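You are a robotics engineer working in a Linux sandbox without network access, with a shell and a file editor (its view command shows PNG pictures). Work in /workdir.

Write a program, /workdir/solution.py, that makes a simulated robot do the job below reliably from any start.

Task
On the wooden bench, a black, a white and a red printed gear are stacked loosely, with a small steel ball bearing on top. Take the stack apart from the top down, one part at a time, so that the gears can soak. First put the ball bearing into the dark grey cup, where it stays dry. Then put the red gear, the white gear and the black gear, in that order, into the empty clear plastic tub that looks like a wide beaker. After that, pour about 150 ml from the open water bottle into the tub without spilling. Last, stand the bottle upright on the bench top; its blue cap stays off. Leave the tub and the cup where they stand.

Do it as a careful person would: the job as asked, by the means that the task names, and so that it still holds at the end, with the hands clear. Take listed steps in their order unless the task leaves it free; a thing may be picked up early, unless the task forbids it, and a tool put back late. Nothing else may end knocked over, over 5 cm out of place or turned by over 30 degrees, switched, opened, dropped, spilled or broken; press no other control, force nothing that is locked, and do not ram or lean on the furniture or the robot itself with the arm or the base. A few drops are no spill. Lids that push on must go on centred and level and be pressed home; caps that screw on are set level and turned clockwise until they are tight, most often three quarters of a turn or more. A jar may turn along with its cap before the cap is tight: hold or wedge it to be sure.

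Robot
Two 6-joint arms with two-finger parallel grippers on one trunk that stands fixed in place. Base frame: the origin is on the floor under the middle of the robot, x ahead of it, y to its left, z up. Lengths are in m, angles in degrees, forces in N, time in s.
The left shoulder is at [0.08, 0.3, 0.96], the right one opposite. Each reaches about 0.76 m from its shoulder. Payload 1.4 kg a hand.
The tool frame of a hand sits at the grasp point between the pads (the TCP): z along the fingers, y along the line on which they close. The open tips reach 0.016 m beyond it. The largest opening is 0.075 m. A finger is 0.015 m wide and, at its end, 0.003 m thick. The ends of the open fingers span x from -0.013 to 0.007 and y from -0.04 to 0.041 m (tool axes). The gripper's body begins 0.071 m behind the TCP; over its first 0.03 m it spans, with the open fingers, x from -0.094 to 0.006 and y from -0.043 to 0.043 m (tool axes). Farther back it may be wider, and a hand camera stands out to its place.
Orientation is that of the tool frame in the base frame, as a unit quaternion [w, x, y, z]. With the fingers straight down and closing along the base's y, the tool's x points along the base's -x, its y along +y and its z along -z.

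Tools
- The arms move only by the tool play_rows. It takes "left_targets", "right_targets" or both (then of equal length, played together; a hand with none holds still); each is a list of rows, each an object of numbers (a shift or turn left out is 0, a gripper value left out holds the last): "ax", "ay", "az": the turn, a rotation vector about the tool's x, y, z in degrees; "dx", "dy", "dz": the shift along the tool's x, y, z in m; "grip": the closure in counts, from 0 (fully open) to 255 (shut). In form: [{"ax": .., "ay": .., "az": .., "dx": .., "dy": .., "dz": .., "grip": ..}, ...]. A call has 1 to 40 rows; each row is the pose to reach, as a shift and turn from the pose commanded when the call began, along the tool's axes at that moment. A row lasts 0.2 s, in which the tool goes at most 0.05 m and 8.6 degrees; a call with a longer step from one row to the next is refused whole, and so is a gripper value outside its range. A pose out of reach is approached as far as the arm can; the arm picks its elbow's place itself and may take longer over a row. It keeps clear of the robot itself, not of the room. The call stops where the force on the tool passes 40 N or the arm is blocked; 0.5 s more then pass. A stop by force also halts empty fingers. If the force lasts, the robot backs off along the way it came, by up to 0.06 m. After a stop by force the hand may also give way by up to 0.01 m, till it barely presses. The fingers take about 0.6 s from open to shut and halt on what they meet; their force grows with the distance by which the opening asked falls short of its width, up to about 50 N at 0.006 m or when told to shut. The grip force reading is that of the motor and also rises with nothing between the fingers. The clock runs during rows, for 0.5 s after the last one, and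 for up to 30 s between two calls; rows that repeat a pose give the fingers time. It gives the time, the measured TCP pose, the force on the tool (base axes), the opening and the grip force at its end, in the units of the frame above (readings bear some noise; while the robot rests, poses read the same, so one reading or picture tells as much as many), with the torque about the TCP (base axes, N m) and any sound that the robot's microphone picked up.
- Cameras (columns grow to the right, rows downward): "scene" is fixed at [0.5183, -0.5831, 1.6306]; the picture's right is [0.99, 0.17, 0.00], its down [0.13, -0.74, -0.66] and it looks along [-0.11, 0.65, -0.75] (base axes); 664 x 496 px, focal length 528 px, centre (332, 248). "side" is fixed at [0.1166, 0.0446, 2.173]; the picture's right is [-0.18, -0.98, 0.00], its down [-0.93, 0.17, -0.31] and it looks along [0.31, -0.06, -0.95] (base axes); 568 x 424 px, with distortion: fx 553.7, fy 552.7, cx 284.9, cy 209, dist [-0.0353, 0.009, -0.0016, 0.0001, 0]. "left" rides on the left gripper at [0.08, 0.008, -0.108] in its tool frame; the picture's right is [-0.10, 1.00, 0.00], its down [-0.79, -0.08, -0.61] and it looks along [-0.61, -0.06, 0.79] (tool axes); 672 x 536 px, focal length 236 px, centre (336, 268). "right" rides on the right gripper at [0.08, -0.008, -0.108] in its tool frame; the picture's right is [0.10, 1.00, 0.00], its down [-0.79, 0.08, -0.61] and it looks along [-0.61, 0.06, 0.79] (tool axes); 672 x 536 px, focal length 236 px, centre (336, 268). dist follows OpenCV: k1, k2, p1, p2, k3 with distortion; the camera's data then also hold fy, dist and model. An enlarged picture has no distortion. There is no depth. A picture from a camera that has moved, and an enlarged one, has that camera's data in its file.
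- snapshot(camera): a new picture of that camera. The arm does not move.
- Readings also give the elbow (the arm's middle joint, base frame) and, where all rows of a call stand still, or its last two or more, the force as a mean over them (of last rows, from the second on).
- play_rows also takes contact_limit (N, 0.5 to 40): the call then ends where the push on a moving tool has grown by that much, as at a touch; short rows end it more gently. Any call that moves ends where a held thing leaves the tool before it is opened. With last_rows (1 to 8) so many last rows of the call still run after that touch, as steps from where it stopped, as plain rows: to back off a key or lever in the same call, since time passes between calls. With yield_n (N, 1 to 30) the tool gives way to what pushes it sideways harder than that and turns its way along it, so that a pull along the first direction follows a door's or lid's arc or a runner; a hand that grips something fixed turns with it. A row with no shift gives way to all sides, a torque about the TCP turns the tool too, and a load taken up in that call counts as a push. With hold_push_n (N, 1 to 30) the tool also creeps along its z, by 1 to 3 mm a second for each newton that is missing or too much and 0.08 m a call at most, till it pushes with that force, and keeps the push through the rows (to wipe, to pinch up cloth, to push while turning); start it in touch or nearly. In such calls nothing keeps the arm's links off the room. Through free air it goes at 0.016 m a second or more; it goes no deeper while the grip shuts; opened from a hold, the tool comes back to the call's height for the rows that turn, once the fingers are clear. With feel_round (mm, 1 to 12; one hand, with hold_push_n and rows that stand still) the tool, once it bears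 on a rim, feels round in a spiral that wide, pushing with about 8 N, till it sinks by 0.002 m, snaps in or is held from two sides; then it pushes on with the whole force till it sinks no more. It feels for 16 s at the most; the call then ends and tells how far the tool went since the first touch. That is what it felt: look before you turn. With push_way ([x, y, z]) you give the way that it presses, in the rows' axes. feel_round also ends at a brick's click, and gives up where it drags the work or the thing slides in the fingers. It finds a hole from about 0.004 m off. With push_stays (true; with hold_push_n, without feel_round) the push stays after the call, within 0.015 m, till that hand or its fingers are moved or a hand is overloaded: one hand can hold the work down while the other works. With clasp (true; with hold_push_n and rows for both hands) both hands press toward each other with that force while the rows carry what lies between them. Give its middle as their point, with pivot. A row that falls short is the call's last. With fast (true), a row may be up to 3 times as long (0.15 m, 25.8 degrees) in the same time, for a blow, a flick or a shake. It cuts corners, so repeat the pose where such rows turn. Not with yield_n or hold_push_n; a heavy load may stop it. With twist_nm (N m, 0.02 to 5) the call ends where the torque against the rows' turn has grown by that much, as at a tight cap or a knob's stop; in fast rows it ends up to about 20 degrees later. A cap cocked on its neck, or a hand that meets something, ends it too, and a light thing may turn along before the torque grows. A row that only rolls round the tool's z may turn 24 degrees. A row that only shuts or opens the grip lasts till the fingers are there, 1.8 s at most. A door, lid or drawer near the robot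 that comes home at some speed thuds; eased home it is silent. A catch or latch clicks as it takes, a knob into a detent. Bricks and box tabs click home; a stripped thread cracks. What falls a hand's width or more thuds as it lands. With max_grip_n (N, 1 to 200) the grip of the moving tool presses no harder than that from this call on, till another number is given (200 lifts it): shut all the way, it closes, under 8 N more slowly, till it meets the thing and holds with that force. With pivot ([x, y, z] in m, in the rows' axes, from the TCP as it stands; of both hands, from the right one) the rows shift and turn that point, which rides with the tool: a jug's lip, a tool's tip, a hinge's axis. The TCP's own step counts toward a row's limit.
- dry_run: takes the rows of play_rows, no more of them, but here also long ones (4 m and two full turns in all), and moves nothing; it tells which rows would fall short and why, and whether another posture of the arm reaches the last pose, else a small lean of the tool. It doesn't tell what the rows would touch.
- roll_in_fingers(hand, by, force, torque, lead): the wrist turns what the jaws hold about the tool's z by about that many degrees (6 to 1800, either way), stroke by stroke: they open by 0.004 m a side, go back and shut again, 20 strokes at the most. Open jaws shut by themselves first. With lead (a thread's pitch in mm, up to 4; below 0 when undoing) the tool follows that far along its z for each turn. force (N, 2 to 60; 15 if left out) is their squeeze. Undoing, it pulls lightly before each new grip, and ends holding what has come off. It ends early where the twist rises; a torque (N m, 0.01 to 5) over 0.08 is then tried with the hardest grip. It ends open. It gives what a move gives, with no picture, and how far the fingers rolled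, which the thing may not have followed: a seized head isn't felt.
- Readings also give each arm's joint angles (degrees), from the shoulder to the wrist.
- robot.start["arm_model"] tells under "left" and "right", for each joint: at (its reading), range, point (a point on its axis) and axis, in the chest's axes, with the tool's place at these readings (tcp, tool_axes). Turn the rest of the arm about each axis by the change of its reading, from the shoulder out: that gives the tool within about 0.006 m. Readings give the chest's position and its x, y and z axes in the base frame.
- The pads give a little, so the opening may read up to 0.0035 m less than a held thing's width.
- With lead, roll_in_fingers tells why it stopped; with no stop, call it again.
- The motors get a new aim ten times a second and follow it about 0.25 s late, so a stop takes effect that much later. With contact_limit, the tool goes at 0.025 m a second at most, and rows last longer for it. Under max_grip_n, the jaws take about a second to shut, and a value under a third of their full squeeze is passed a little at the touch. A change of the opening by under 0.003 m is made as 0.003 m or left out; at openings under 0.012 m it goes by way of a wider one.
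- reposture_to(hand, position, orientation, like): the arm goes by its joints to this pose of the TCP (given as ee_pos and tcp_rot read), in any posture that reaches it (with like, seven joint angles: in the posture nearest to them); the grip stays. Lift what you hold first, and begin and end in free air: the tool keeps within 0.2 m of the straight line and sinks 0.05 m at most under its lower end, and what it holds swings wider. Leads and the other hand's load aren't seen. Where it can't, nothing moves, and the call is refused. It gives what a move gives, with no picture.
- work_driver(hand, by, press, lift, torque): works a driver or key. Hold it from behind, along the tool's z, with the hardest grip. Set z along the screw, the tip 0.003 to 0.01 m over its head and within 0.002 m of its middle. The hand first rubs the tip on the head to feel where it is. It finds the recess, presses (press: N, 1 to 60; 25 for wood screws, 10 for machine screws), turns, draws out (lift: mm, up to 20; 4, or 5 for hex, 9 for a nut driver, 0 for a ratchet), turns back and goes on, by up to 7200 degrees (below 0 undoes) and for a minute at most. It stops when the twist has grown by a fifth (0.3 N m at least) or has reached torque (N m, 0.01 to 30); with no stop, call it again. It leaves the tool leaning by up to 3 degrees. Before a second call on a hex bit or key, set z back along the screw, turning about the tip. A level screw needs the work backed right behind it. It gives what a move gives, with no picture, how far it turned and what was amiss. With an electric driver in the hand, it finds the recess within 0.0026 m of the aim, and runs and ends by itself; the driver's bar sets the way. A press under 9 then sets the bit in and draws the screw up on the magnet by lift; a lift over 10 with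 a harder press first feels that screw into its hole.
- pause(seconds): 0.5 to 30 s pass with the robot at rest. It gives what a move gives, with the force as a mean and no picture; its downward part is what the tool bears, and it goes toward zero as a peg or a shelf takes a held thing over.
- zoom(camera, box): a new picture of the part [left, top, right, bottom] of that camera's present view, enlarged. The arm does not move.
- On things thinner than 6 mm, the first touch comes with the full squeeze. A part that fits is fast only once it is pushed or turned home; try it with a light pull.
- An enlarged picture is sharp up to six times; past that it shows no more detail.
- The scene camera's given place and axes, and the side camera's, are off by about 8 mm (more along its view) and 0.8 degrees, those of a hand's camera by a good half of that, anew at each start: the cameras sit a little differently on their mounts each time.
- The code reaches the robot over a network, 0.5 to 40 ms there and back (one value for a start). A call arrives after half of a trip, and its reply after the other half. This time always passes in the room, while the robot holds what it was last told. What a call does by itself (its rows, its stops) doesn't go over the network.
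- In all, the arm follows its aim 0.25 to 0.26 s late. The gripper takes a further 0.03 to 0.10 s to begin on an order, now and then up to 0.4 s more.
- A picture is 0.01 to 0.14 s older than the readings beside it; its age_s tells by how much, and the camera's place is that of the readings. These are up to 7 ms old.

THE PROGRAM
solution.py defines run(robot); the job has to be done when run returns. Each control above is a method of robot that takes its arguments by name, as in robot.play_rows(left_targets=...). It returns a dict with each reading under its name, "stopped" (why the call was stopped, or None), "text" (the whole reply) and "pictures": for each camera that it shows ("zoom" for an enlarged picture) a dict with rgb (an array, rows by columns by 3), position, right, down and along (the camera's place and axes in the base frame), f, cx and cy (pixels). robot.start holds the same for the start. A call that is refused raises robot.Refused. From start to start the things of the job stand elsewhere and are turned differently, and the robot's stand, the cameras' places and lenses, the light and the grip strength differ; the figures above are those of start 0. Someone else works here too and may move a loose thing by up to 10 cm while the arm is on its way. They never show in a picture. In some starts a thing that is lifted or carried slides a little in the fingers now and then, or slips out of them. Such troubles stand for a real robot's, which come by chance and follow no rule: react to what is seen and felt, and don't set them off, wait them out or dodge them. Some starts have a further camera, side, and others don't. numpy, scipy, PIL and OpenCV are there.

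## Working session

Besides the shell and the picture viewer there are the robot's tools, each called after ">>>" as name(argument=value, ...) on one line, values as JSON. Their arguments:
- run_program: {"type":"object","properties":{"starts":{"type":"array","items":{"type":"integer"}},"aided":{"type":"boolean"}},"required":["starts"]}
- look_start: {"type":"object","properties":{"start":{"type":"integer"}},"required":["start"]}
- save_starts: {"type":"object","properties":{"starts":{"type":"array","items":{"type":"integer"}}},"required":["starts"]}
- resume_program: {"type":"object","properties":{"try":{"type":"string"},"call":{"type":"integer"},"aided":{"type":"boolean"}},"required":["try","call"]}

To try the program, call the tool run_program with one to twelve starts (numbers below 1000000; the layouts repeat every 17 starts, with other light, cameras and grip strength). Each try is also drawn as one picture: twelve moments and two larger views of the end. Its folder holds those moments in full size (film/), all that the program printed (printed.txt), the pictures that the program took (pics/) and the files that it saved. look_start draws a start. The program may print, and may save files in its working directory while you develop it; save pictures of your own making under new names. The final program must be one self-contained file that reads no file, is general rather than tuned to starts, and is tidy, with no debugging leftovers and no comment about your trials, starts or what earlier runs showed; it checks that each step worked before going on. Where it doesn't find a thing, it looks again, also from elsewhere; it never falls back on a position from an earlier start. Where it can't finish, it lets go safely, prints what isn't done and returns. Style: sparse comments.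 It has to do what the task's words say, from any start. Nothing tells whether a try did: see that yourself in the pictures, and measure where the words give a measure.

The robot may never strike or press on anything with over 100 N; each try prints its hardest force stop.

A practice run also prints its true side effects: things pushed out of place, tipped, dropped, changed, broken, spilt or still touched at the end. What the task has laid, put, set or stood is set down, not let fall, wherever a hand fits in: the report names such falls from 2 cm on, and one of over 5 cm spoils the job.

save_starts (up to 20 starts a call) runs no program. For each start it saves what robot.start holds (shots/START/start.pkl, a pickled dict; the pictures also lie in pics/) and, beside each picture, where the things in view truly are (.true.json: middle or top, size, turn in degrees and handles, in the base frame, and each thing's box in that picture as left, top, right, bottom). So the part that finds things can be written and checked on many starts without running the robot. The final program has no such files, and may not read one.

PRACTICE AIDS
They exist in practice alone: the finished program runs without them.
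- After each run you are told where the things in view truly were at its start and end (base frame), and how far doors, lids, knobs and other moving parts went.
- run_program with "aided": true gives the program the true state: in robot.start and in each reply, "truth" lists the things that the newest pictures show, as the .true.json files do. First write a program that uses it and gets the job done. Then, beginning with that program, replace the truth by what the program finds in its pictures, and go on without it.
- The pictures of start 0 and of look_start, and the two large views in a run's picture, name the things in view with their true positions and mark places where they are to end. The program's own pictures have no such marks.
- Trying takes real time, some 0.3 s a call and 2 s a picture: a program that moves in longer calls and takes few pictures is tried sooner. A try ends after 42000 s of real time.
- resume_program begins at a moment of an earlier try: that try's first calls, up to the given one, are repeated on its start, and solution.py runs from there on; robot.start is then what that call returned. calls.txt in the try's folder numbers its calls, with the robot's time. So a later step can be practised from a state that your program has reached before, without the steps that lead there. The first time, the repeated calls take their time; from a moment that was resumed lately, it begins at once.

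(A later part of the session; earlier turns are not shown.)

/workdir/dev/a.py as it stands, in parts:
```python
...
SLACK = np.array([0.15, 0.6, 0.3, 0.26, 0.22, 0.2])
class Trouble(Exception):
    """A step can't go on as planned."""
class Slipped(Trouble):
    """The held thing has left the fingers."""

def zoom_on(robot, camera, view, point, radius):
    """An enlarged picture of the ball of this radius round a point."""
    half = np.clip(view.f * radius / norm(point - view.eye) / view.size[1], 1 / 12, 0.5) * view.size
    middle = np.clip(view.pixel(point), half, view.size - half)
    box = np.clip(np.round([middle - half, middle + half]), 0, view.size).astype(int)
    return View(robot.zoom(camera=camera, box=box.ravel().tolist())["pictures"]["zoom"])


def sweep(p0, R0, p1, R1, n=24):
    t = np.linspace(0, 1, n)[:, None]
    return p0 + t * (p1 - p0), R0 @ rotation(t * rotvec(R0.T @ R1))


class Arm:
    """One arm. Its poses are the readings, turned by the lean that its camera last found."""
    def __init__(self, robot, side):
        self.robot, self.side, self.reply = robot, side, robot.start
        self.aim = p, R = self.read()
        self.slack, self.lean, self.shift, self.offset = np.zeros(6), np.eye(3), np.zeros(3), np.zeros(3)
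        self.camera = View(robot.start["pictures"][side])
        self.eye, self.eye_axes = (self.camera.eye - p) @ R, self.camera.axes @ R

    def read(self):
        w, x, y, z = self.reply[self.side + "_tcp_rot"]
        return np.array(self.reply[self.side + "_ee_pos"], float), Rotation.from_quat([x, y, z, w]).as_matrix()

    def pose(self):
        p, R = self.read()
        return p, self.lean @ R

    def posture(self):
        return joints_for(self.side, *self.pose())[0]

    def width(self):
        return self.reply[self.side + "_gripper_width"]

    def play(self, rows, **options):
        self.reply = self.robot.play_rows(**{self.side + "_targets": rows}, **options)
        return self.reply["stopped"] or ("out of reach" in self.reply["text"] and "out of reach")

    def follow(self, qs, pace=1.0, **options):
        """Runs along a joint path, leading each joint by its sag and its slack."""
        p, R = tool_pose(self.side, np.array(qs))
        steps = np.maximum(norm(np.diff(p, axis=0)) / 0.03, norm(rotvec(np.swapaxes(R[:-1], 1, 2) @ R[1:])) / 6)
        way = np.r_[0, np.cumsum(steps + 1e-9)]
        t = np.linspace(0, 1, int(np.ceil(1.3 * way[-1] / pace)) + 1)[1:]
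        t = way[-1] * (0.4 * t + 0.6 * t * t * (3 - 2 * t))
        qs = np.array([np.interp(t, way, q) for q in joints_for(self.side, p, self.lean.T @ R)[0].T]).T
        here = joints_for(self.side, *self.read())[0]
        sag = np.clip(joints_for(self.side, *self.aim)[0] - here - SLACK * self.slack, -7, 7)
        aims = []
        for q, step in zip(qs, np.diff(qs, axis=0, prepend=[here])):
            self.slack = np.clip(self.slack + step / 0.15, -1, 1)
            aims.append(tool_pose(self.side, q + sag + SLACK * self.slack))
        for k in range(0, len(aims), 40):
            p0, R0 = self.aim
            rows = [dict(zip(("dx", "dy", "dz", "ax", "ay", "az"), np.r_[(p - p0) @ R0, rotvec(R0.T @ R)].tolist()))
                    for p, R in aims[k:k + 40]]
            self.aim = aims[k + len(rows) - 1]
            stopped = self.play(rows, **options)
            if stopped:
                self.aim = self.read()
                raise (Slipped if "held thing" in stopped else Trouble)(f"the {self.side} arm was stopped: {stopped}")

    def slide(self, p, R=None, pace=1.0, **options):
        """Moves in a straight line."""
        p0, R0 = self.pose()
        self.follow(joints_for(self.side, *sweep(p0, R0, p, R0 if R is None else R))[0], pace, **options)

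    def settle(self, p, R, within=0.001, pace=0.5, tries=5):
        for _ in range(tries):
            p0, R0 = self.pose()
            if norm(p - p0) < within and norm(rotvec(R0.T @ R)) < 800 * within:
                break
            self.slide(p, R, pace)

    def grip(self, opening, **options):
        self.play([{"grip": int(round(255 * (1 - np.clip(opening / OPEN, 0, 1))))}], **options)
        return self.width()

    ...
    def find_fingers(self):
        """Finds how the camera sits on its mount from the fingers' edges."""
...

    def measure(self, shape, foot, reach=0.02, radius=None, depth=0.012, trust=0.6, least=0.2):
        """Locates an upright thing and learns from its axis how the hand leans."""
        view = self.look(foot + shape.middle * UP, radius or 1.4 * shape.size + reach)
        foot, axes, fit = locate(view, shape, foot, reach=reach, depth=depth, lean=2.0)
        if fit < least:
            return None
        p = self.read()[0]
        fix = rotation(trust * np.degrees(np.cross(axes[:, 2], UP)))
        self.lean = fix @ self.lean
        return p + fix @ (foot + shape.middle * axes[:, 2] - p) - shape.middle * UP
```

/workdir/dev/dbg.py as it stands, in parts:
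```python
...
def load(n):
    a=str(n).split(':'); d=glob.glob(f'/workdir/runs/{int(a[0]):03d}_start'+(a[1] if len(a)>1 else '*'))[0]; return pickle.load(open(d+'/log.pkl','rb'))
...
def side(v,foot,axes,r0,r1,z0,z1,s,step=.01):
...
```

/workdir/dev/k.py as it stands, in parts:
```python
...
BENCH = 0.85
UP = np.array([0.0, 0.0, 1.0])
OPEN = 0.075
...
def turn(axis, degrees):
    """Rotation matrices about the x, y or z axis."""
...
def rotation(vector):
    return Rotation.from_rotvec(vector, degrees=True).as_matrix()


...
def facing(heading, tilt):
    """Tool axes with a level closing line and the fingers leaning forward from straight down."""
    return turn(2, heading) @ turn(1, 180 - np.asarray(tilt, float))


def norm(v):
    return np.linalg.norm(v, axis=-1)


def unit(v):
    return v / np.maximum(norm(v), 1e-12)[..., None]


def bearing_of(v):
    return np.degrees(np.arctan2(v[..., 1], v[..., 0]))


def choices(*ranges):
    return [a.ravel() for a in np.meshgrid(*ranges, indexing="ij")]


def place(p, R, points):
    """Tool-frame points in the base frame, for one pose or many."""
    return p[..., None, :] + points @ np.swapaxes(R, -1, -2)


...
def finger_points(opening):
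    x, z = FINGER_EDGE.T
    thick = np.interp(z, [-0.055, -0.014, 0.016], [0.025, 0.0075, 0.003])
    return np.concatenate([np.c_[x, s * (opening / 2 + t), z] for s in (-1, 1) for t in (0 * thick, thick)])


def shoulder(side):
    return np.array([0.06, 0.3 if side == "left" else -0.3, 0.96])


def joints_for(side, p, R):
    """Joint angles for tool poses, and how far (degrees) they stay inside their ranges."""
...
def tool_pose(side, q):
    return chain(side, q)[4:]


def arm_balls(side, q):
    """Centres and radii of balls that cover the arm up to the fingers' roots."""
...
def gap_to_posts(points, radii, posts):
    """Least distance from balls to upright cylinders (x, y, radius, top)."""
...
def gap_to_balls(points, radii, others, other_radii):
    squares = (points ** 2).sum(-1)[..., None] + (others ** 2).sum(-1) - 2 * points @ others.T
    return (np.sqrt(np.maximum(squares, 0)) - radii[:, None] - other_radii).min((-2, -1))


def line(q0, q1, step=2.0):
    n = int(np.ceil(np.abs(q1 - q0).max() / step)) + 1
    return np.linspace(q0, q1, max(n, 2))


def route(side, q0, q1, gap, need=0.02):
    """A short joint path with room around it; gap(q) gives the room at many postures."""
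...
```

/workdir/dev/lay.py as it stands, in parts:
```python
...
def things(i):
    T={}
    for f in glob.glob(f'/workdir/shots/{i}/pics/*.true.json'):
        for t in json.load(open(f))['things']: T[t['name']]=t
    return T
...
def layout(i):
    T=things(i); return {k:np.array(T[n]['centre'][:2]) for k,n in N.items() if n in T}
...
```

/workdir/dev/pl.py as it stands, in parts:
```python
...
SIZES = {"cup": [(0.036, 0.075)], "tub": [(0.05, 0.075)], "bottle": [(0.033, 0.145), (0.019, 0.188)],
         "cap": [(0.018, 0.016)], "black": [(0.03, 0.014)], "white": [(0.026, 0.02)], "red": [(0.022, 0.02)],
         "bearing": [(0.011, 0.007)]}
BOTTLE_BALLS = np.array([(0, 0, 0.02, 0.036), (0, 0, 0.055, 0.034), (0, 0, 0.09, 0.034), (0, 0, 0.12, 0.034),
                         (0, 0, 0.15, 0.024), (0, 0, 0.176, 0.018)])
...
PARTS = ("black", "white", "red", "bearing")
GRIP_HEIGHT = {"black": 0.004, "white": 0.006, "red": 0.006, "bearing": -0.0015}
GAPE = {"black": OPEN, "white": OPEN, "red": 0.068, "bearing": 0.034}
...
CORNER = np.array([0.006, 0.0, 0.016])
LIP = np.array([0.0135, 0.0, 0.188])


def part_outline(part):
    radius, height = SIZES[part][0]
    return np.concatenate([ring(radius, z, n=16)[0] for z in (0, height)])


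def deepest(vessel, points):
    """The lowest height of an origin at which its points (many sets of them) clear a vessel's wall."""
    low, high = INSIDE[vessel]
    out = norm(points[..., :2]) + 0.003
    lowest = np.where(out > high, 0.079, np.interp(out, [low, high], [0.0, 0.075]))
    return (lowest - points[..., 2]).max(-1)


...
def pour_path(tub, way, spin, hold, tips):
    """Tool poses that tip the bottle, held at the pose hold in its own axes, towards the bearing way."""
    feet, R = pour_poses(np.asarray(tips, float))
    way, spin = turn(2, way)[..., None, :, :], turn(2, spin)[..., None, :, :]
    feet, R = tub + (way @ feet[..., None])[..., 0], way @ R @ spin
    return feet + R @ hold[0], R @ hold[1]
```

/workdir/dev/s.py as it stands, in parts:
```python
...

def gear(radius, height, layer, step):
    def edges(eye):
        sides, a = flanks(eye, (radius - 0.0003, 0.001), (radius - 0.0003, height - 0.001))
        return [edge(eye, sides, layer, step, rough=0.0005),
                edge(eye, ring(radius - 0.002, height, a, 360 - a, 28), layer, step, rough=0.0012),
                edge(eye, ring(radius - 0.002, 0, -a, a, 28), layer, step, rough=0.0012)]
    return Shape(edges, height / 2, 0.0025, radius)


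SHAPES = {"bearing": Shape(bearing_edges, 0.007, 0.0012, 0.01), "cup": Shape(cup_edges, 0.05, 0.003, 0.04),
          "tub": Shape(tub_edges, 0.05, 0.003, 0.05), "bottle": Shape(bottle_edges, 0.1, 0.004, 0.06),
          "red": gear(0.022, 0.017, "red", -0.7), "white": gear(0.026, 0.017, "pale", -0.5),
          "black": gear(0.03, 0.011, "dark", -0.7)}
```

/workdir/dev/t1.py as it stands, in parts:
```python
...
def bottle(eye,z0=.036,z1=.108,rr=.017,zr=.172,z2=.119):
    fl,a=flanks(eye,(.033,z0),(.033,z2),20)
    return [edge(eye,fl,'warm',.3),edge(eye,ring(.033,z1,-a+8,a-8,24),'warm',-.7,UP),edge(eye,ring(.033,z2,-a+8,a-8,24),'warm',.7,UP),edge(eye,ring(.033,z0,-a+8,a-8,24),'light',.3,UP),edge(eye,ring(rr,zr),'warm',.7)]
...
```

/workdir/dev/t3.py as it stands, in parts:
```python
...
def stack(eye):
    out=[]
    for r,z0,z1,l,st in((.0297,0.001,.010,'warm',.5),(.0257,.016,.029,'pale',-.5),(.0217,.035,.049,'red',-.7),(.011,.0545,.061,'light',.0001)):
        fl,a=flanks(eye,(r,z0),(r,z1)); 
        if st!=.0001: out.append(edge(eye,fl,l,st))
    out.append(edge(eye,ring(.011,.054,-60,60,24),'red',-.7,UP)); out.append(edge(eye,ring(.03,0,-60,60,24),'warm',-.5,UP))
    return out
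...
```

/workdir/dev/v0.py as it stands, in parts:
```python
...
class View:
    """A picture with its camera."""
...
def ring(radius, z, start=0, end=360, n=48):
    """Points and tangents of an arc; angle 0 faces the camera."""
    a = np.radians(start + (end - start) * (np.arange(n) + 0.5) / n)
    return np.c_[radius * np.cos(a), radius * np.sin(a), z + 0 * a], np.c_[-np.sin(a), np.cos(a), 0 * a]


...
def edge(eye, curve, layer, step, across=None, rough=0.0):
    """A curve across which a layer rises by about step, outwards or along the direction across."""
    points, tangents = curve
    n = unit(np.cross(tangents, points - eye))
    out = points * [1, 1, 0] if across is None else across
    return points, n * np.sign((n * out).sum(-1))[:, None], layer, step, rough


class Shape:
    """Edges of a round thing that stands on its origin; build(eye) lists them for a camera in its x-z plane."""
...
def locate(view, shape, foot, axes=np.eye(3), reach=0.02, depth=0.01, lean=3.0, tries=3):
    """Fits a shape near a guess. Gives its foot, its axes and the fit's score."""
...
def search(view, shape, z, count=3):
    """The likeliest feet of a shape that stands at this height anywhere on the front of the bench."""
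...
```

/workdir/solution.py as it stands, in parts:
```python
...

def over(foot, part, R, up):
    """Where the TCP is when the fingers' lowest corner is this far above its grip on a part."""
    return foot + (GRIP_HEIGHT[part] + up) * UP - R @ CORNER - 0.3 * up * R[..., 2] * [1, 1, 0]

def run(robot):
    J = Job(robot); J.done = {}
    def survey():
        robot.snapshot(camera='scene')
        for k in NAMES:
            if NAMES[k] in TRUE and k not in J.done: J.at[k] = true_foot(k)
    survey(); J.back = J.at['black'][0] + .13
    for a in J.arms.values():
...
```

View /workdir/dev/a.png

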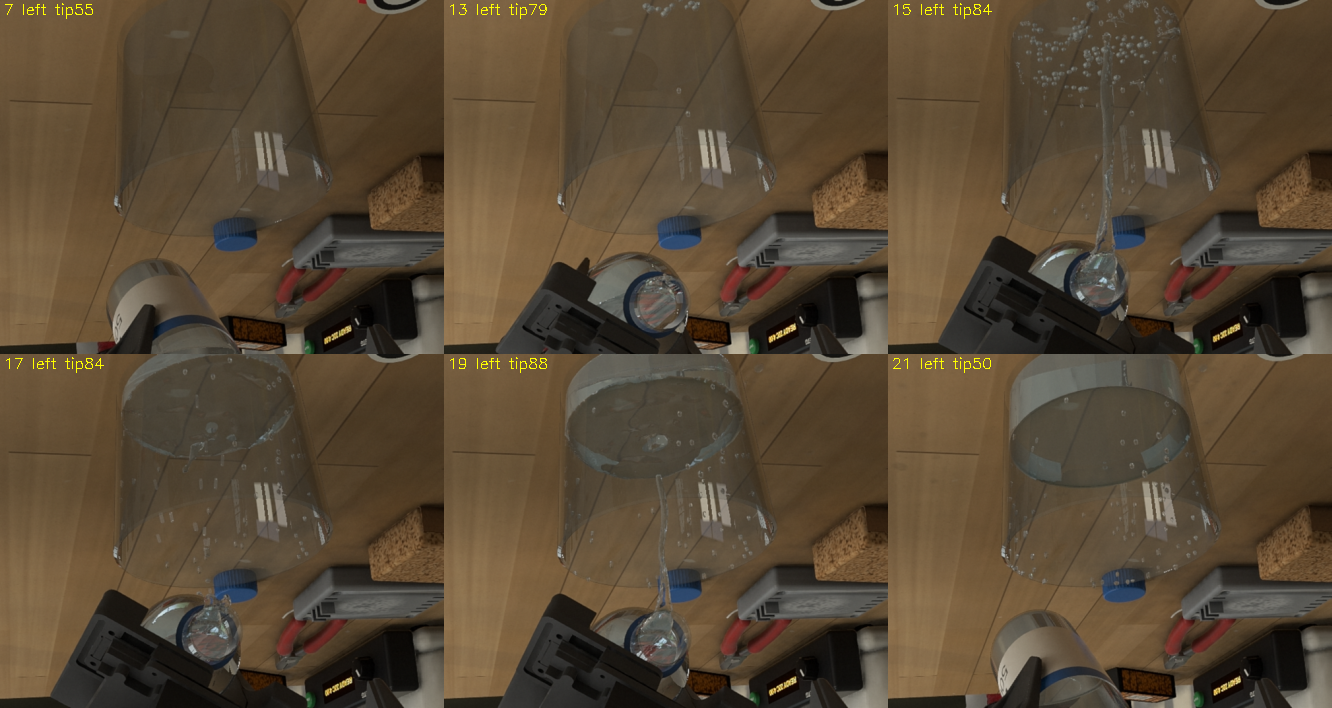

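```bash
cd /workdir/dev
python3 - <<'E'
import re
a=open('a.py').read()
a=a.replace('''def sweep(p0''','''class Scene:
    """The fixed camera."""

    def __init__(self, robot):
        self.robot, self.camera, self.offset = robot, View(robot.start["pictures"]["scene"]), np.zeros(3)

    def look(self, point, radius):
        return zoom_on(self.robot, "scene", self.camera, point, radius)


def sweep(p0''')
a=a.replace('''        self.camera = View(robot.start["pictures"][side])
''','''        self.sag = self.goal = self.home = self.way_out = None
        self.load = np.zeros((0, 4))
        self.camera = View(robot.start["pictures"][side])
''')
a=a.replace('''    def play(self, rows, **options):
        self.reply = self.robot.play_rows(**{self.side + "_targets": rows}, **options)
        return self.reply["stopped"] or ("out of reach" in self.reply["text"] and "out of reach")

    def follow(self, qs, pace=1.0, **options):
        """Runs along a joint path, leading each joint by its sag and its slack."""
''','''    def balls(self, q):
        """Balls that cover the arm and what it carries."""
        balls, radii = arm_balls(self.side, q)
        return np.concatenate([balls, place(*tool_pose(self.side, q), self.load[:, :3])], -2), np.r_[radii, self.load[:, 3]]

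    def play(self, rows, **options):
        try:
            self.reply = self.robot.play_rows(**{self.side + "_targets": rows}, **options)
        except self.robot.Refused as refusal:
            return str(refusal)
        return self.reply["stopped"] or ("out of reach" in self.reply["text"] and "out of reach")

    def follow(self, qs, pace=1.0, steady=False, **options):
        """Runs along a joint path, leading each joint by its sag and its slack. If steady, the last lead is kept."""
''')
a=a.replace('''        here = joints_for(self.side, *self.read())[0]
        sag = np.clip(joints_for(self.side, *self.aim)[0] - here - SLACK * self.slack, -7, 7)
        aims = []
        for q, step in zip(qs, np.diff(qs, axis=0, prepend=[here])):
            self.slack = np.clip(self.slack + step / 0.15, -1, 1)
            aims.append(tool_pose(self.side, q + sag + SLACK * self.slack))
''','''        if not steady:
            self.goal = joints_for(self.side, *self.read())[0]
            self.sag = np.clip(joints_for(self.side, *self.aim)[0] - self.goal - SLACK * self.slack, -7, 7)
        aims = []
        for q in qs:
            self.slack, self.goal = np.clip(self.slack + (q - self.goal) / 0.15, -1, 1), q
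            aims.append(tool_pose(self.side, q + self.sag + SLACK * self.slack))
''')
i=a.index('    def measure(')
a=a[:i]+'''    def measure(self, shape, guess, reach, depth=0.012, lean=2.0, trust=0.6, least=0.17):
        """Locates an upright thing and learns from its axis how the hand leans."""
        view = self.look(guess + shape.middle * UP, 1.4 * shape.size + reach)
        foot, axes, fit = locate(view, shape, guess, reach=reach, depth=depth, lean=lean)
        middle = foot + shape.middle * axes[:, 2]
        if fit < least or norm(middle - shape.middle * UP - guess) > 1.5 * reach + depth:
            return None
        p = self.read()[0]
        fix = rotation(trust * np.degrees(np.cross(axes[:, 2], UP)))
        self.lean = fix @ self.lean
        return p + fix @ (middle - p) - shape.middle * UP
'''
open('a.py','w').write(a)
s=open('s.py').read()
s=s.replace('''def gear(radius''','''def neck_edges(eye):
    return [edge(eye, ring(0.0168, 0), "warm", 0.7), edge(eye, ring(0.0138, 0.002, n=24), "warm", -0.7)]


def gear(radius''')
s=s.replace('''          "red": gear(''','''          "neck": Shape(neck_edges, 0, 0.0015, 0.017), "red": gear(''').replace(''' "white": gear(0.026, 0.017, "pale", -0.5),
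          "black"''','''
          "white": gear(0.026, 0.017, "pale", -0.5), "black"''')
open('s.py','w').write(s)
p=open('pl.py').read()
p=p.replace('''         "cap": [(0.018, 0.016)], "black"''','''         "black"''').replace('''"red": [(0.022, 0.02)],
         "bearing"''','''"red": [(0.022, 0.02)], "bearing"''')
p=p.replace('''GRIP_HEIGHT =''','''LEVEL = {"white": 0.014, "red": 0.034, "bearing": 0.054}
GRIP_HEIGHT =''')
p=p.replace('''LIP = np.array([0.0135, 0.0, 0.188])
''','''LIP, NECK = np.array([0.0135, 0.0, 0.188]), np.array([0.0, 0.0, 0.1705])
''')
p=p.replace('''def part_outline(part):''','''def over(foot, part, R, up):
    """Where the TCP is when the fingers' lowest corner is this far above its grip on a part."""
    return foot + (GRIP_HEIGHT[part] + up) * UP - R @ CORNER - 0.3 * up * R[..., 2] * [1, 1, 0]


def beside(foot, R, back):
    """Where the TCP is when it is this far short of its grip on the bottle."""
    return foot + (0.095 + 0.15 * back) * UP + (0.005 - back) * unit(R[..., 2] * [1, 1, 0])


def part_outline(part):''')
open('pl.py','w').write(p)
E
cat > j2.py <<'E'


class Bench:
    """Knows where the things stand, as the scene camera sees them; each arm adds its own offset."""

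    def __init__(self, robot):
        self.robot, self.scene = robot, Scene(robot)
        self.arms = [Arm(robot, "left"), Arm(robot, "right")]
        self.at, self.fits, self.done, self.back = {}, {}, {}, None

    def other(self, arm):
        return self.arms[arm is self.arms[0]]

    # -- free space

    def posts(self, arm, skip=()):
        """The bench, the low and the tall clutter at its back, and the job's things."""
        back = self.back or 0.6
        posts = [(0.6, 0, 5, BENCH), (back + 5, 0, 5, BENCH + 0.045), (back + 5.13, 0, 5, BENCH + 0.35)]
        posts += [(x, y, r, z + h) for name, (x, y, z) in self.at.items() if name not in skip for r, h in SIZES[name]]
        return posts + np.insert(arm.offset, 2, 0)

    def room(self, arm, q, skip=(), opening=None, within=()):
        """Free space round the arm at many postures. The fingers may come close to the things within."""
        other, balls = self.other(arm), arm.balls(q)
        fingers = place(*tool_pose(arm.side, q), finger_points(opening or arm.width()))
        return np.min([gap_to_posts(*balls, self.posts(arm, skip)),
                       gap_to_balls(*balls, *other.balls(other.posture())) - 0.06,
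                       gap_to_posts(fingers, 0, self.posts(arm, (*skip, *within))[1 if within else 0:])], 0)

    def rate_poses(self, arm, p, R, **options):
        """Scores choices of a row of poses by their free space and by the joints' reserve."""
        q, margin = joints_for(arm.side, p, R)
        room, margin = self.room(arm, q, **options).min(-1), margin.min(-1)
        return np.minimum(room, 0.02) + 5 * np.minimum(room - 0.008, 0) + 0.001 * np.minimum(margin, 10) - (margin < 0)

    def travel(self, arm, p, R, pace=1.0):
        q, margin = joints_for(arm.side, p, R)
        path = margin > -3 and route(arm.side, arm.posture(), q, lambda q: self.room(arm, q), 0.025)
        if not path:
            raise Trouble(f"no way for the {arm.side} arm")
        arm.follow(np.concatenate([line(a, b, 1.0) for a, b in zip(path, path[1:])]), pace)

    def park(self, arm):
        if arm.way_out:
            (opening, p), arm.way_out = arm.way_out, None
            arm.grip(opening)
            arm.slide(p, pace=0.5)
        s = 1 if arm.side == "left" else -1
        p, arm.lean = np.array([0.28, 0.4 * s, 1.0]), np.eye(3)
        if norm(arm.pose()[0] - p) > 0.03:
            self.travel(arm, p, facing(10 * s, 20))

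    def watch(self, arm, point, distance, elevation, avoid=None):
        """Brings a hand's camera to a free place with a clear view of a point."""
        heading, raised = choices(np.arange(0, 360, 10), [0, 8, 16])
        R = facing(heading, 75 - elevation + raised)
        eye = point + arm.offset + distance * turn(2, heading) @ turn(1, elevation) @ [-1, 0, 0]
        p = eye - R @ arm.eye
        score = self.rate_poses(arm, p[:, None], R[:, None]) - 0.0001 * raised
        sight = np.linspace(eye, point + arm.offset, 12, axis=1)[:, :-2]
        score += 0.3 * np.minimum(gap_to_posts(sight, 0, self.posts(arm, ("tub",))[1:]), 0.06)
        if avoid:
            gap = gap_to_balls(*arm_balls(arm.side, joints_for(arm.side, p, R)[0]), *avoid)
            score += 0.2 * np.minimum(gap, 0.15) + 3 * np.minimum(gap - 0.075, 0)
            score += 0.5 * np.minimum(gap_to_balls(sight, np.zeros(10), *avoid), 0.05)
        i = np.argmax(score)
        self.travel(arm, p[i], R[i], 0.7 if arm.home else 1.0)

    # -- finding

    def spot(self, camera, name, guess, reach):
        """Fits a thing near a guess and on its level. Gives the fit's score and the foot."""
        shape, guess = SHAPES[name], guess + camera.offset
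        view = camera.look(guess + shape.middle * UP, 1.3 * shape.size + reach)
        lean = 1.0 if camera is self.scene else 3.0
        foot, axes, fit = locate(view, shape, guess, reach=reach, depth=0.012 * lean, lean=lean)
        ray = foot + shape.middle * axes[:, 2] - view.eye
        foot = view.eye + ray * (guess[2] + shape.middle - view.eye[2]) / ray[2] - shape.middle * UP - camera.offset
        return (fit if self.plausible(name, foot, view) else 0.0), foot

    def plausible(self, name, foot, view):
        if foot[0] > (self.back or 0.72) + 0.05:
            return False
        if name not in PARTS:
            return True
        if "cup" in self.at and norm(np.cross(self.at["cup"] + 0.06 * UP - view.eye, unit(foot - view.eye))) < 0.025:
            return False
        return all(norm((foot - self.at[n])[:2]) > SIZES[n][0][0] for n in self.at if n not in PARTS)

    def hunt(self, camera, name):
        """The likeliest places of a thing in all that a camera sees."""
        middle = self.at.get(name, np.array([0.55, 0, BENCH])) * [1, 1, 0] + BENCH * UP + camera.offset
        if name == "bearing":
            views = (camera.look(middle + [x, y, 0], 0.11) for x, y in zip(*choices((0, -0.15, 0.15), (0, 0.17, -0.17))))
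        else:
            views = [camera.look(middle, 10)]
        z = middle[2] + (0 if name == "bearing" else LEVEL.get(name, 0))
        for view in views:
            feet = [foot - camera.offset for foot in search(view, SHAPES[name], z, 8)]
            yield from [foot for foot in feet if self.plausible(name, foot, view)][:1 if name == "bearing" else 3]

    def cameras(self, arms, point):
        """The scene camera, then the hands' cameras from where they are and from above the point."""
        yield self.scene
        for arm in arms:
            for distance, elevation in ((0, 0), (0.36, 55), (0.42, 40))[0 if arm.home else 1:]:
                if distance:
                    self.watch(arm, point, distance, elevation)
                yield arm
            if not arm.home:
                self.park(arm)

    def find(self, name, guesses=(), arms=None):
        """Finds a thing where it is expected, else anywhere in view, else from elsewhere."""
        guesses = [self.at[name], *guesses] if name in self.at else list(guesses)
        point = guesses[0] if guesses else np.array([0.53, 0.15 if name == "cup" else -0.12, BENCH])
        least, best = LEAST_FIT[name], (0.0, None)
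        for camera in self.cameras(arms or self.arms[::1 if point[1] > 0 else -1], point):
            good = max(least, 0.7 * self.fits.get(name, 0.4))
            for places, reach in ((guesses, 0.02), (self.hunt(camera, name), 0.008)):
                for guess in places:
                    best = max(best, self.spot(camera, name, guess, reach), key=lambda found: found[0])
                    if best[0] > max(good, 0.3):
                        break
                if best[0] > good:
                    break
            if best[0] > least:
                self.fits[name], self.at[name] = best
                return
        raise Trouble(f"the {name} can't be found")

    def survey(self):
        """Finds all that is still needed or may be in the way."""
        for name in ("cup", "tub", "bottle"):
            self.find(name)
        gears = [name for name in ("red", "white", "black") if name not in self.done]
        if gears:
            self.find(gears[0])
            top = self.at[gears[0]] * [1, 1, 0] + BENCH * UP
            self.back = self.back or top[0] + 0.13
            for name in gears[1:]:
                beneath = top + LEVEL.get(name, 0) * UP
                if name not in self.at or norm(self.at[name] - beneath) < 0.005:
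                    self.at[name] = beneath
                else:
                    self.at[name] = max((self.spot(self.scene, name, guess, 0.01) for guess in (self.at[name], beneath)),
                                        key=lambda found: found[0])[1]
            if "bearing" not in self.done:
                self.find("bearing", [self.at["red"] + 0.02 * UP])
        for arm in self.arms:
            self.park(arm)

    def sight(self, arm, name, reach, **options):
        """Measures a thing with a hand's camera. A small surprise is the arm's offset, a large one a move."""
        foot = arm.measure(SHAPES[name], self.at[name] + arm.offset, reach, **options)
        if foot is None:
            raise Lost(f"the {arm.side} camera doesn't see the {name}")
        if not arm.offset.any():
            for each in self.arms:
                each.offset = foot - self.at[name]
        elif norm(foot - self.at[name] - arm.offset) < 0.025:
            arm.offset = foot - self.at[name]
        else:
            self.at[name] = foot - arm.offset
            raise Moved(f"the {name} isn't where it was expected")
        return foot
E
cat > j3.py <<'E'


# ---------------------------------------------------------------- the job

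class Job(Bench):

    def plan_grasp(self, arm, part):
        foot = self.at[part] + arm.offset
        pile = [name for name in PARTS if name in self.at and norm((self.at[name] - self.at[part])[:2]) < 0.03]
        straight = bearing_of(foot - shoulder(arm.side))
        heading, tilt = choices(straight + np.arange(-80, 81, 5), np.arange(20, 56, 2.5))
        R = facing(heading, tilt)
        stops = np.stack([over(foot, part, R, up) for up in (0, 0.035, 0.065)], 1)
        score = self.rate_poses(arm, stops, R[:, None], opening=GAPE[part], within=pile)
        score -= 0.0004 * np.abs(tilt - 25) + 0.00004 * np.abs(heading - straight)
        i = np.argmax(score)
        return score[i], R[i]

    def plan_release(self, arm, part, vessel, held):
        """The pose at which the held outline comes nearest to what lies in the vessel."""
        foot = self.at[vessel] + arm.offset
        opening = 2 * SIZES[part][0][0] + 0.005
        tilts, aheads = np.arange(10, 56, 2.5), np.arange(-0.016, 0.0161, 0.002)
        R = facing(0, tilts)
        starts = aheads[:, None, None] * [1, 0, 0] - R @ CORNER
        starts[..., 2] = 0
        z = deepest(vessel, place(starts, R, np.r_[finger_points(opening), held]))
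        best = np.argmin(z + 0.05 * np.abs(aheads)[:, None], 0), np.arange(len(tilts))
        rest = 0.003 + sum(SIZES[name][0][1] for name, into in self.done.items() if into == vessel)
        fall = z[best] + (held @ np.swapaxes(R, 1, 2))[..., 2].min(-1) - rest
        spots = starts[best] + (z[best] - np.minimum(fall, 0))[:, None] * UP
        straight = bearing_of(foot - shoulder(arm.side))
        heading, k = choices(straight + np.arange(-80, 81, 5), np.arange(len(tilts)))
        R, spots = facing(heading, tilts[k]), (turn(2, heading) @ spots[k, :, None])[..., 0]
        stops = np.stack([foot + spots, foot + spots * [1, 1, 0] + 0.135 * UP], 1)
        load, arm.load = arm.load, arm.load[:0]
        score = self.rate_poses(arm, stops, R[:, None], opening=opening, within=(vessel,), skip=(part,))
        arm.load = load
        slant = np.degrees(np.arccos(np.clip(unit(held[16] - held[0]) @ np.swapaxes(R, 1, 2) @ UP, -1, 1)))
        score -= np.maximum(fall[k], 0) + 5 * np.maximum(fall[k] - 0.04, 0)
        score -= 0.0003 * slant + 0.00004 * np.abs(heading - straight)
        i = np.argmax(score)
        return score[i], spots[i], R[i]

    def plan_move(self, part, vessel):
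        plans = []
        for arm in self.arms:
            score, R = self.plan_grasp(arm, part)
            held = (part_outline(part) - over(np.zeros(3), part, R, 0)) @ R
            plans.append((score + self.plan_release(arm, part, vessel, held)[0], arm, R))
        score, arm, R = max(plans, key=lambda plan: plan[0])
        if score < -0.5:
            raise Trouble(f"no arm can take the {part} to the {vessel}")
        return arm, R

    def close_on(self, arm, name, force, balls):
        """Grips a thing that is covered by these balls."""
        p, R = arm.pose()
        arm.grip(0, max_grip_n=force)
        self.check_hold(arm, name)
        arm.home, arm.load = (name, p, R), np.c_[(balls[:, :3] - p) @ R, balls[:, 3]]

    def check_hold(self, arm, name):
        if not -0.008 < arm.width() - 2 * SIZES[name][0][0] < 0.002:
            raise Slipped(f"the fingers don't hold the {name}")

    def take(self, arm, part, R):
        """Grips a part and lifts it. Gives its outline in the tool's axes."""
        radius, height = SIZES[part][0]
        arm.grip(GAPE[part])
        self.travel(arm, over(self.at[part] + arm.offset, part, R, 0.065), R)
        for up, reach in ((0.035, 0.05), (0.014, 0.012), (0, 0.008), (0, 0.006)):
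            foot = self.sight(arm, part, reach, depth=max(0.012, 0.7 * reach), lean=3.0 if reach > 0.02 else 2.0,
                              trust=0.6 if part == "bearing" else 0.3)
            arm.way_out = GAPE[part], over(foot, part, R, 0.065)
            arm.settle(over(foot, part, R, up), R, 0.001 if up < 0.02 else 0.003, tries=3)
        self.close_on(arm, part, 20, np.r_[foot + height / 2 * UP, radius + 0.003][None])
        _, p, gripped = arm.home
        arm.slide(p + 0.025 * UP, gripped, 0.5)
        arm.slide(arm.way_out[1], gripped, 0.5)
        self.check_hold(arm, part)
        arm.way_out = None
        return (part_outline(part) + foot - p) @ gripped

    def come_over(self, arm, part, vessel, held):
        """Carries a part to just above its vessel, which is sought anew if it isn't there."""
        for _ in range(4):
            score, spot, R = self.plan_release(arm, part, vessel, held)
            if score < -0.5:
                break
            self.travel(arm, self.at[vessel] + arm.offset + spot * [1, 1, 0] + 0.135 * UP, R, 0.7)
            try:
                foot = self.sight(arm, vessel, 0.04, lean=3.0)
                arm.settle(foot + np.r_[spot[:2], 0.115], R, 0.0015, tries=3)
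                return self.sight(arm, vessel, 0.012), spot, R
            except Moved:
                continue
            except Lost:
                self.find(vessel, arms=[arm])
        raise Trouble(f"the {arm.side} hand doesn't get over the {vessel}")

    def put(self, arm, part, vessel, held):
        foot, spot, R = self.come_over(arm, part, vessel, held)
        arm.settle(foot + np.r_[spot[:2], 0.095], R, 0.0015, tries=3)
        closer = arm.measure(SHAPES[vessel], foot, 0.005, depth=0.004, trust=0, least=0.25)
        foot = foot if closer is None else closer
        arm.way_out = 2 * SIZES[part][0][0] + 0.005, foot + np.r_[spot[:2], 0.135]
        arm.settle(foot + spot, R, 0.0015, tries=3)
        self.check_hold(arm, part)
        self.done[part] = vessel

    def move_part(self, part, vessel):
        self.survey()
        arm, R = self.plan_move(part, vessel)
        held = self.take(arm, part, R)
        home = self.at.pop(part)
        try:
            self.put(arm, part, vessel, held)
        except Trouble:
            self.at[part] = home
            raise
        arm.home, arm.load = None, arm.load[:0]
        self.park(arm)

    def plan_bottle(self, arm):
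        foot = self.at["bottle"] + arm.offset
        straight = bearing_of(foot - shoulder(arm.side))
        heading, tilt = choices(straight + np.arange(-70, 71, 5), [62, 65, 68, 71, 74])
        R = facing(heading, tilt)
        stops = np.stack([beside(foot, R, back) for back in (0.09, 0.045, 0)] + [beside(foot + 0.11 * UP, R, 0)], 1)
        score = self.rate_poses(arm, stops, R[:, None], opening=OPEN, skip=("bottle",))
        score -= 0.0005 * np.abs(tilt - 68) + 0.00005 * np.abs(heading - straight)
        i = np.argmax(score)
        return score[i], arm, R[i]

    def take_bottle(self, arm, R):
        """Grips the bottle and lifts it. Gives the tool's pose in the bottle's axes."""
        arm.grip(OPEN)
        self.travel(arm, beside(self.at["bottle"] + arm.offset, R, 0.09) + 0.02 * UP, R)
        for back, reach, trust in ((0.07, 0.04, 0.7), (0.05, 0.012, 0.5), (0.03, 0.01, 0), (0, 0.008, 0)):
            foot = self.sight(arm, "bottle", reach, lean=3.0 if reach > 0.02 else 1.5, trust=trust, least=0.14)
            arm.way_out = OPEN, beside(foot, R, 0.09)
            arm.settle(beside(foot, R, back), R, 0.0015 if back < 0.06 else 0.004, tries=3)
        self.close_on(arm, "bottle", 30, BOTTLE_BALLS + np.r_[foot, 0])
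        _, p, R = arm.home
        for up in (0.04, 0.04, 0.11):
            arm.slide(p + up * UP, R, 0.4)
            self.check_hold(arm, "bottle")
        arm.way_out = None
        axes = turn(2, -bearing_of(R[:, 2]))
        return axes @ (p - foot), axes @ R

    def set_down(self, arm):
        """Sets what the hand holds down where it came from, and lets go."""
        name, p, R = arm.home
        here = arm.pose()[0]
        top = max(here[2], p[2] + 0.11)
        for stop in (np.r_[here[:2], top], np.r_[p[:2], top])[2 * (norm((here - p)[:2]) < 0.02):]:
            arm.slide(stop, R if stop[0] == p[0] else None, 0.5)
        arm.settle(p + 0.015 * UP, R, 0.003, tries=2)
        if name == "bottle":
            arm.way_out = OPEN, p + beside(0, R, 0.09) - beside(0, R, 0)
            for depth in (0.012, 0.02, 0.028):
                arm.slide(p - depth * UP, R, 0.3)
                if arm.pose()[0][2] > p[2] - depth + 0.006:
                    break
        else:
            arm.way_out = GAPE[name], p + 0.065 * UP
            arm.settle(p, R, tries=2)
        arm.home, arm.load = None, arm.load[:0]

    def plan_pour(self, arm, hold):
        way, spin = choices(np.arange(-180, 180, 10), np.arange(-120, 121, 10))
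        p, R = pour_path(self.at["tub"] + arm.offset, way, spin, hold, [0, 20, 40, 55, 70, 80, 90, 98])
        q, margin = joints_for(arm.side, p, R)
        hand = gap_to_posts(*arm_balls(arm.side, q), self.posts(arm, ("bottle",))).min(-1)
        score = self.rate_poses(arm, p, R, skip=("bottle", "tub")) + 5 * np.minimum(hand - 0.015, 0)
        score -= 0.0001 * np.abs(np.diff(q, axis=1)).max((1, 2)) + 0.0001 * np.abs(way - (90 if arm.side == "right" else -90))
        i = np.argmax(score)
        if score[i] < -0.5:
            raise Trouble("no way to tip the bottle over the tub")
        return way[i], spin[i]

    def water(self):
        """Takes the bottle, pours what is still wanted and stands the bottle down again."""
        self.survey()
        score, arm, R = max(map(self.plan_bottle, self.arms), key=lambda plan: plan[0])
        if score < -0.5:
            raise Trouble("no arm can take the bottle")
        hold = self.take_bottle(arm, R)
        home, watcher = self.at.pop("bottle"), self.other(arm)
        try:
            pour = self.line_up(arm, watcher, hold)
            try:
                pour.aim()
                pour.fill()
                self.done["water"] = "tub"
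            finally:
                pour.tip_to(0, 0.5)
        finally:
            self.at["bottle"] = home
        self.park(watcher)
        self.set_down(arm)
        self.park(arm)

    def line_up(self, arm, watcher, hold):
        """Carries the bottle to the tub and brings the other hand's camera to watch."""
        for _ in range(4):
            pour = Pour(arm, watcher, self.at["tub"] + arm.offset, *self.plan_pour(arm, hold), hold)
            arm.slide(*(pose[0] for pose in pour.poses([0])), 0.5)
            balls, radii = arm.balls(joints_for(arm.side, *pour.poses([0, 30, 60, 90]))[0])
            self.watch(watcher, self.at["tub"] + 0.04 * UP, 0.35, 32, (balls.reshape(-1, 3), np.tile(radii, 4)))
            pour.seen = watcher.measure(SHAPES["tub"], self.at["tub"] + watcher.offset, 0.045, 0.025, 3.5, 1.0, 0.12)
            if pour.seen is not None:
                return pour
            self.park(watcher)
            self.find("tub", arms=[watcher])
            self.park(watcher)
        raise Trouble("the tub can't be watched")

    def prepare(self):
        for arm in self.arms:
            arm.slide(arm.pose()[0] + [-0.04, 0, 0.06], pace=0.5)
            self.park(arm)
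            arm.find_fingers()

    def recover(self, slipped):
        for arm in sorted(self.arms, key=lambda arm: bool(arm.home)):
            if arm.home and not slipped:
                self.set_down(arm)
            arm.home, arm.load = None, arm.load[:0]
            self.park(arm)

    def attempt(self, step, *arguments):
        """Runs a step; after trouble the hands let go safely and it begins anew."""
        for _ in range(6):
            try:
                step(*arguments)
                return True
            except Trouble as trouble:
                print(trouble)
                self.recover(isinstance(trouble, Slipped))
        return False


def run(robot):
    job = Job(robot)
    job.prepare()
    for part in PARTS[::-1]:
        if not job.attempt(job.move_part, part, "cup" if part == "bearing" else "tub"):
            return
    job.attempt(job.water)
    job.survey()
E
cat > po.py <<'E'


# ---------------------------------------------------------------- pouring

class Pour:
    """Tips the bottle over the tub while the other hand's camera watches."""

    def __init__(self, arm, watcher, tub, way, spin, hold):
        self.arm, self.watcher, self.tub, self.way, self.spin, self.hold = arm, watcher, tub, way, spin, hold
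        self.tip, self.seen = 0.0, None

    def poses(self, tips):
        return pour_path(self.tub, self.way, self.spin, self.hold, tips)

    def tip_to(self, tip, pace, steady=False):
        p, R = self.poses(np.linspace(self.tip, tip, 20))
        self.tip = tip
        self.arm.follow(joints_for(self.arm.side, p, R)[0], pace, steady)

    def look(self):
        return self.watcher.look(self.seen + 0.055 * UP, 0.1)

    def aim(self):
        """Tips the bottle part way and shifts it till its neck is seen where it belongs over the tub."""
        for tip, reach in ((45, 0.05), (58, 0.02), (64, 0.012)):
            self.tip_to(tip, 0.5)
            view = self.look()
            tub, axes, fit = locate(view, SHAPES["tub"], self.seen, reach=0.008, depth=0.01, lean=1.0)
            p, R = self.arm.pose()
            R = R @ self.hold[1].T
            neck = p + R @ (NECK - self.hold[0]) - self.tub
            view = self.watcher.look(tub + neck, 0.03 + reach)
            found, _, neck_fit = locate(view, SHAPES["neck"], tub + neck, R, reach=reach, depth=0.015, lean=4.0)
            print('aim', tip, 'tub %.2f' % fit, (tub - self.seen) * 1000, 'neck %.2f' % neck_fit, ((found - tub - neck) * 1000).round(1))
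            self.seen = tub
            if neck_fit > 0.2:
                self.tub = self.tub - (found - tub - neck)
        self.tip_to(66, 0.5)

    def fill(self):
        self.look()
        self.tip_to(72, 0.5, True)
        while self.tip < 89.5:
            self.look()
            self.tip_to(self.tip + 1.2, 1.0, True)
        self.look()
        self.tip_to(62, 1.3, True)
        self.look()
        self.arm.robot.pause(seconds=1.5)
        self.look()
E
python3 - <<'E'
a=open('/workdir/dev/a.py').read()
a=a.replace('''def zoom_on(''','''class Lost(Trouble):
    """A thing isn't seen where it was."""


class Moved(Trouble):
    """A thing is seen some way from where it was."""


def zoom_on(''')
open('/workdir/dev/a.py','w').write(a)
s=open('/workdir/dev/s.py').read()
s+='''LEAST_FIT = {"cup": 0.2, "tub": 0.1, "bottle": 0.17, "red": 0.2, "white": 0.25, "black": 0.25, "bearing": 0.15}
'''
open('/workdir/dev/s.py','w').write(s)
E
cat > mk.sh <<'E'
#!/bin/sh
# mk.sh [extra dev files...]  -> solution.py
cd /workdir/dev; cat k.py v0.py s.py a.py pl.py j2.py po.py j3.py "$@" > ../solution.py; python3 -m py_compile ../solution.py
E
chmod +x mk.sh; ./mk.sh
cat > t5.py <<'E'
import sys
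exec(open('/workdir/solution.py').read().split('# ---- dev hook')[0]); exec(open('/workdir/dev/dbg.py').read())
import lay
np.set_printoptions(precision=3,suppress=True,linewidth=200)
class Rb: pass
def ht(R): return '%4.0f/%2.0f'%(bearing_of(R[:,2]),np.degrees(np.arccos(-R[2,2])))
def setpose(a,p,R): a.read=lambda:(p,R)
for i in range(17):
    r=Rb(); r.start=pickle.load(open(f'/workdir/shots/{i}/start.pkl','rb')); J=Job(r); L=lay.layout(i)
    J.at={k:np.r_[v,BENCH] for k,v in L.items() if k in('cup','tub','bottle')}; J.back=L['stack'][0]+.13
    for a in J.arms:
        sg=1 if a.side=='left' else -1; setpose(a,np.array([0.28, 0.4 * sg, 1.0]), facing(10 * sg, 20))
    t0=time.time(); sc,a,R=max(map(J.plan_bottle,J.arms),key=lambda p:p[0]); foot=J.at['bottle']; p=beside(foot,R,0)
    q=joints_for(a.side,beside(foot,R,.09)+.02*UP,R)[0]; path=route(a.side,a.posture(),q,lambda q:J.room(a,q),.025)
    out='%s %s sc%3.0f path%d cap %3.0f'%(a.side[0],ht(R),sc*1000,len(path or []),1000*gap_to_posts(*arm_balls(a.side,joints_for(a.side,np.array([p,beside(foot,R,.09)]),R)[0]),[(*L.get('cap',(0,0)),.018,BENCH+.016)]).min())
    ax=turn(2,-bearing_of(R[:,2])); hold=ax@(p-foot),ax@R; b=BOTTLE_BALLS+np.r_[foot,0]; a.load=np.c_[(b[:,:3]-p)@R,b[:,3]]; a.width=lambda:.061; del J.at['bottle']
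    way,spin=J.plan_pour(a,hold); ps,Rs=pour_path(J.at['tub'],way,spin,hold,np.arange(0,99,7)); q,m=joints_for(a.side,ps,Rs)
    out+=' | way %4d spin %4d margin %2.0f room %3.0f hand %3.0f fing %3.0f'%(way,spin,m.min(),1000*J.room(a,q,skip=('tub',)).min(),1000*gap_to_posts(*arm_balls(a.side,q),J.posts(a)).min(),1000*gap_to_posts(place(ps,Rs,finger_points(.064)),0,J.posts(a)).min())
    setpose(a,ps[0],Rs[0]); balls,radii=a.balls(joints_for(a.side,*pour_path(J.at['tub'],way,spin,hold,[0,30,60,90]))[0]); w=J.other(a)
    def tr(arm,p,R,pace=1):
        global out
        q,m=joints_for(arm.side,p,R); path=route(arm.side,arm.posture(),q,lambda q:J.room(arm,q),.025)
        out+=' | watch %s m%3.0f room %3.0f arm %3.0f path%d'%(ht(R),m,1000*J.room(arm,q),1000*gap_to_balls(*arm_balls(arm.side,q),balls.reshape(-1,3),np.tile(radii,4)),len(path or []))
    J.travel=tr; J.watch(w,J.at['tub']+.04*UP,.35,32,(balls.reshape(-1,3),np.tile(radii,4)))
    print('%2d'%i,out,'%.1fs'%(time.time()-t0))
E
python3 t5.py
```

```text
 0 r  -25/68 sc 28 path3 cap 186 | way   90 spin  -30 margin 17 room  51 hand  22 fing   3 | watch  -80/59 m 25 room 138 arm 137 path2 0.7s
 1 r   14/68 sc 30 path3 cap 163 | way   90 spin  -30 margin 22 room  51 hand  22 fing   3 | watch  -80/59 m 28 room 157 arm 131 path2 0.5s
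 2 r   43/68 sc 28 path3 cap 419 | way   90 spin  -30 margin 21 room  51 hand  22 fing   3 | watch  -90/59 m 14 room 136 arm 143 path2 0.5s
 3 r   14/68 sc 30 path3 cap 144 | way   90 spin  -30 margin 20 room  51 hand  22 fing   3 | watch  -80/59 m 24 room 169 arm 132 path2 0.5s
 4 r    7/68 sc 30 path3 cap 153 | way   90 spin  -30 margin 26 room  51 hand  22 fing   3 | watch  -70/59 m 36 room 137 arm 125 path2 0.5s
 5 r   13/68 sc 30 path2 cap 129 | way   90 spin  -30 margin 20 room  51 hand  22 fing   3 | watch  -90/59 m 33 room 134 arm 139 path2 0.6s
 6 r   41/68 sc 29 path3 cap  91 | way   90 spin  -30 margin 24 room  51 hand  22 fing   3 | watch  -80/59 m 24 room 122 arm 137 path2 0.5s
 7 r  -10/68 sc 28 path3 cap 171 | way   90 spin  -30 margin 21 room  51 hand  22 fing   3 | watch  -80/59 m 39 room 142 arm 139 path2 0.5s
 8 r   -1/68 sc 30 path2 cap 175 | way   90 spin  -30 margin 22 room  51 hand  22 fing   3 | watch  -80/59 m 30 room 161 arm 139 path2 0.5s
 9 r    6/68 sc 30 path3 cap 167 | way   90 spin  -30 margin 29 room  51 hand  22 fing   3 | watch  -80/59 m 27 room 124 arm 139 path2 0.6s
10 r    1/68 sc 30 path2 cap 177 | way   90 spin  -30 margin 27 room  51 hand  22 fing   3 | watch  -80/59 m 11 room 124 arm 139 path2 0.5s
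11 l  -40/68 sc 30 path3 cap 264 | way -120 spin   50 margin 13 room  51 hand   6 fing  -8 | watch   40/59 m 21 room 180 arm 133 path2 0.5s
12 r    1/68 sc 30 path2 cap 167 | way   90 spin  -30 margin 30 room  51 hand  22 fing   3 | watch  -80/59 m 31 room 130 arm 137 path2 0.5s
13 r   11/68 sc 30 path3 cap 128 | way   90 spin  -30 margin 30 room  51 hand  22 fing   3 | watch  -80/59 m 31 room 183 arm 137 path2 0.5s
14 r    4/68 sc 30 path3 cap 140 | way   90 spin  -40 margin 14 room  51 hand  14 fing  -2 | watch  -60/59 m 30 room 122 arm 116 path2 0.5s
15 r   -1/68 sc 30 path2 cap 164 | way   90 spin  -30 margin 22 room  51 hand  22 fing   3 | watch  -70/59 m 21 room 146 arm 123 path2 0.5s
16 r    6/68 sc 30 path2 cap 109 | way   90 spin  -30 margin 24 room  51 hand  22 fing   3 | watch  -80/59 m 29 room 147 arm 139 path2 0.5s
```

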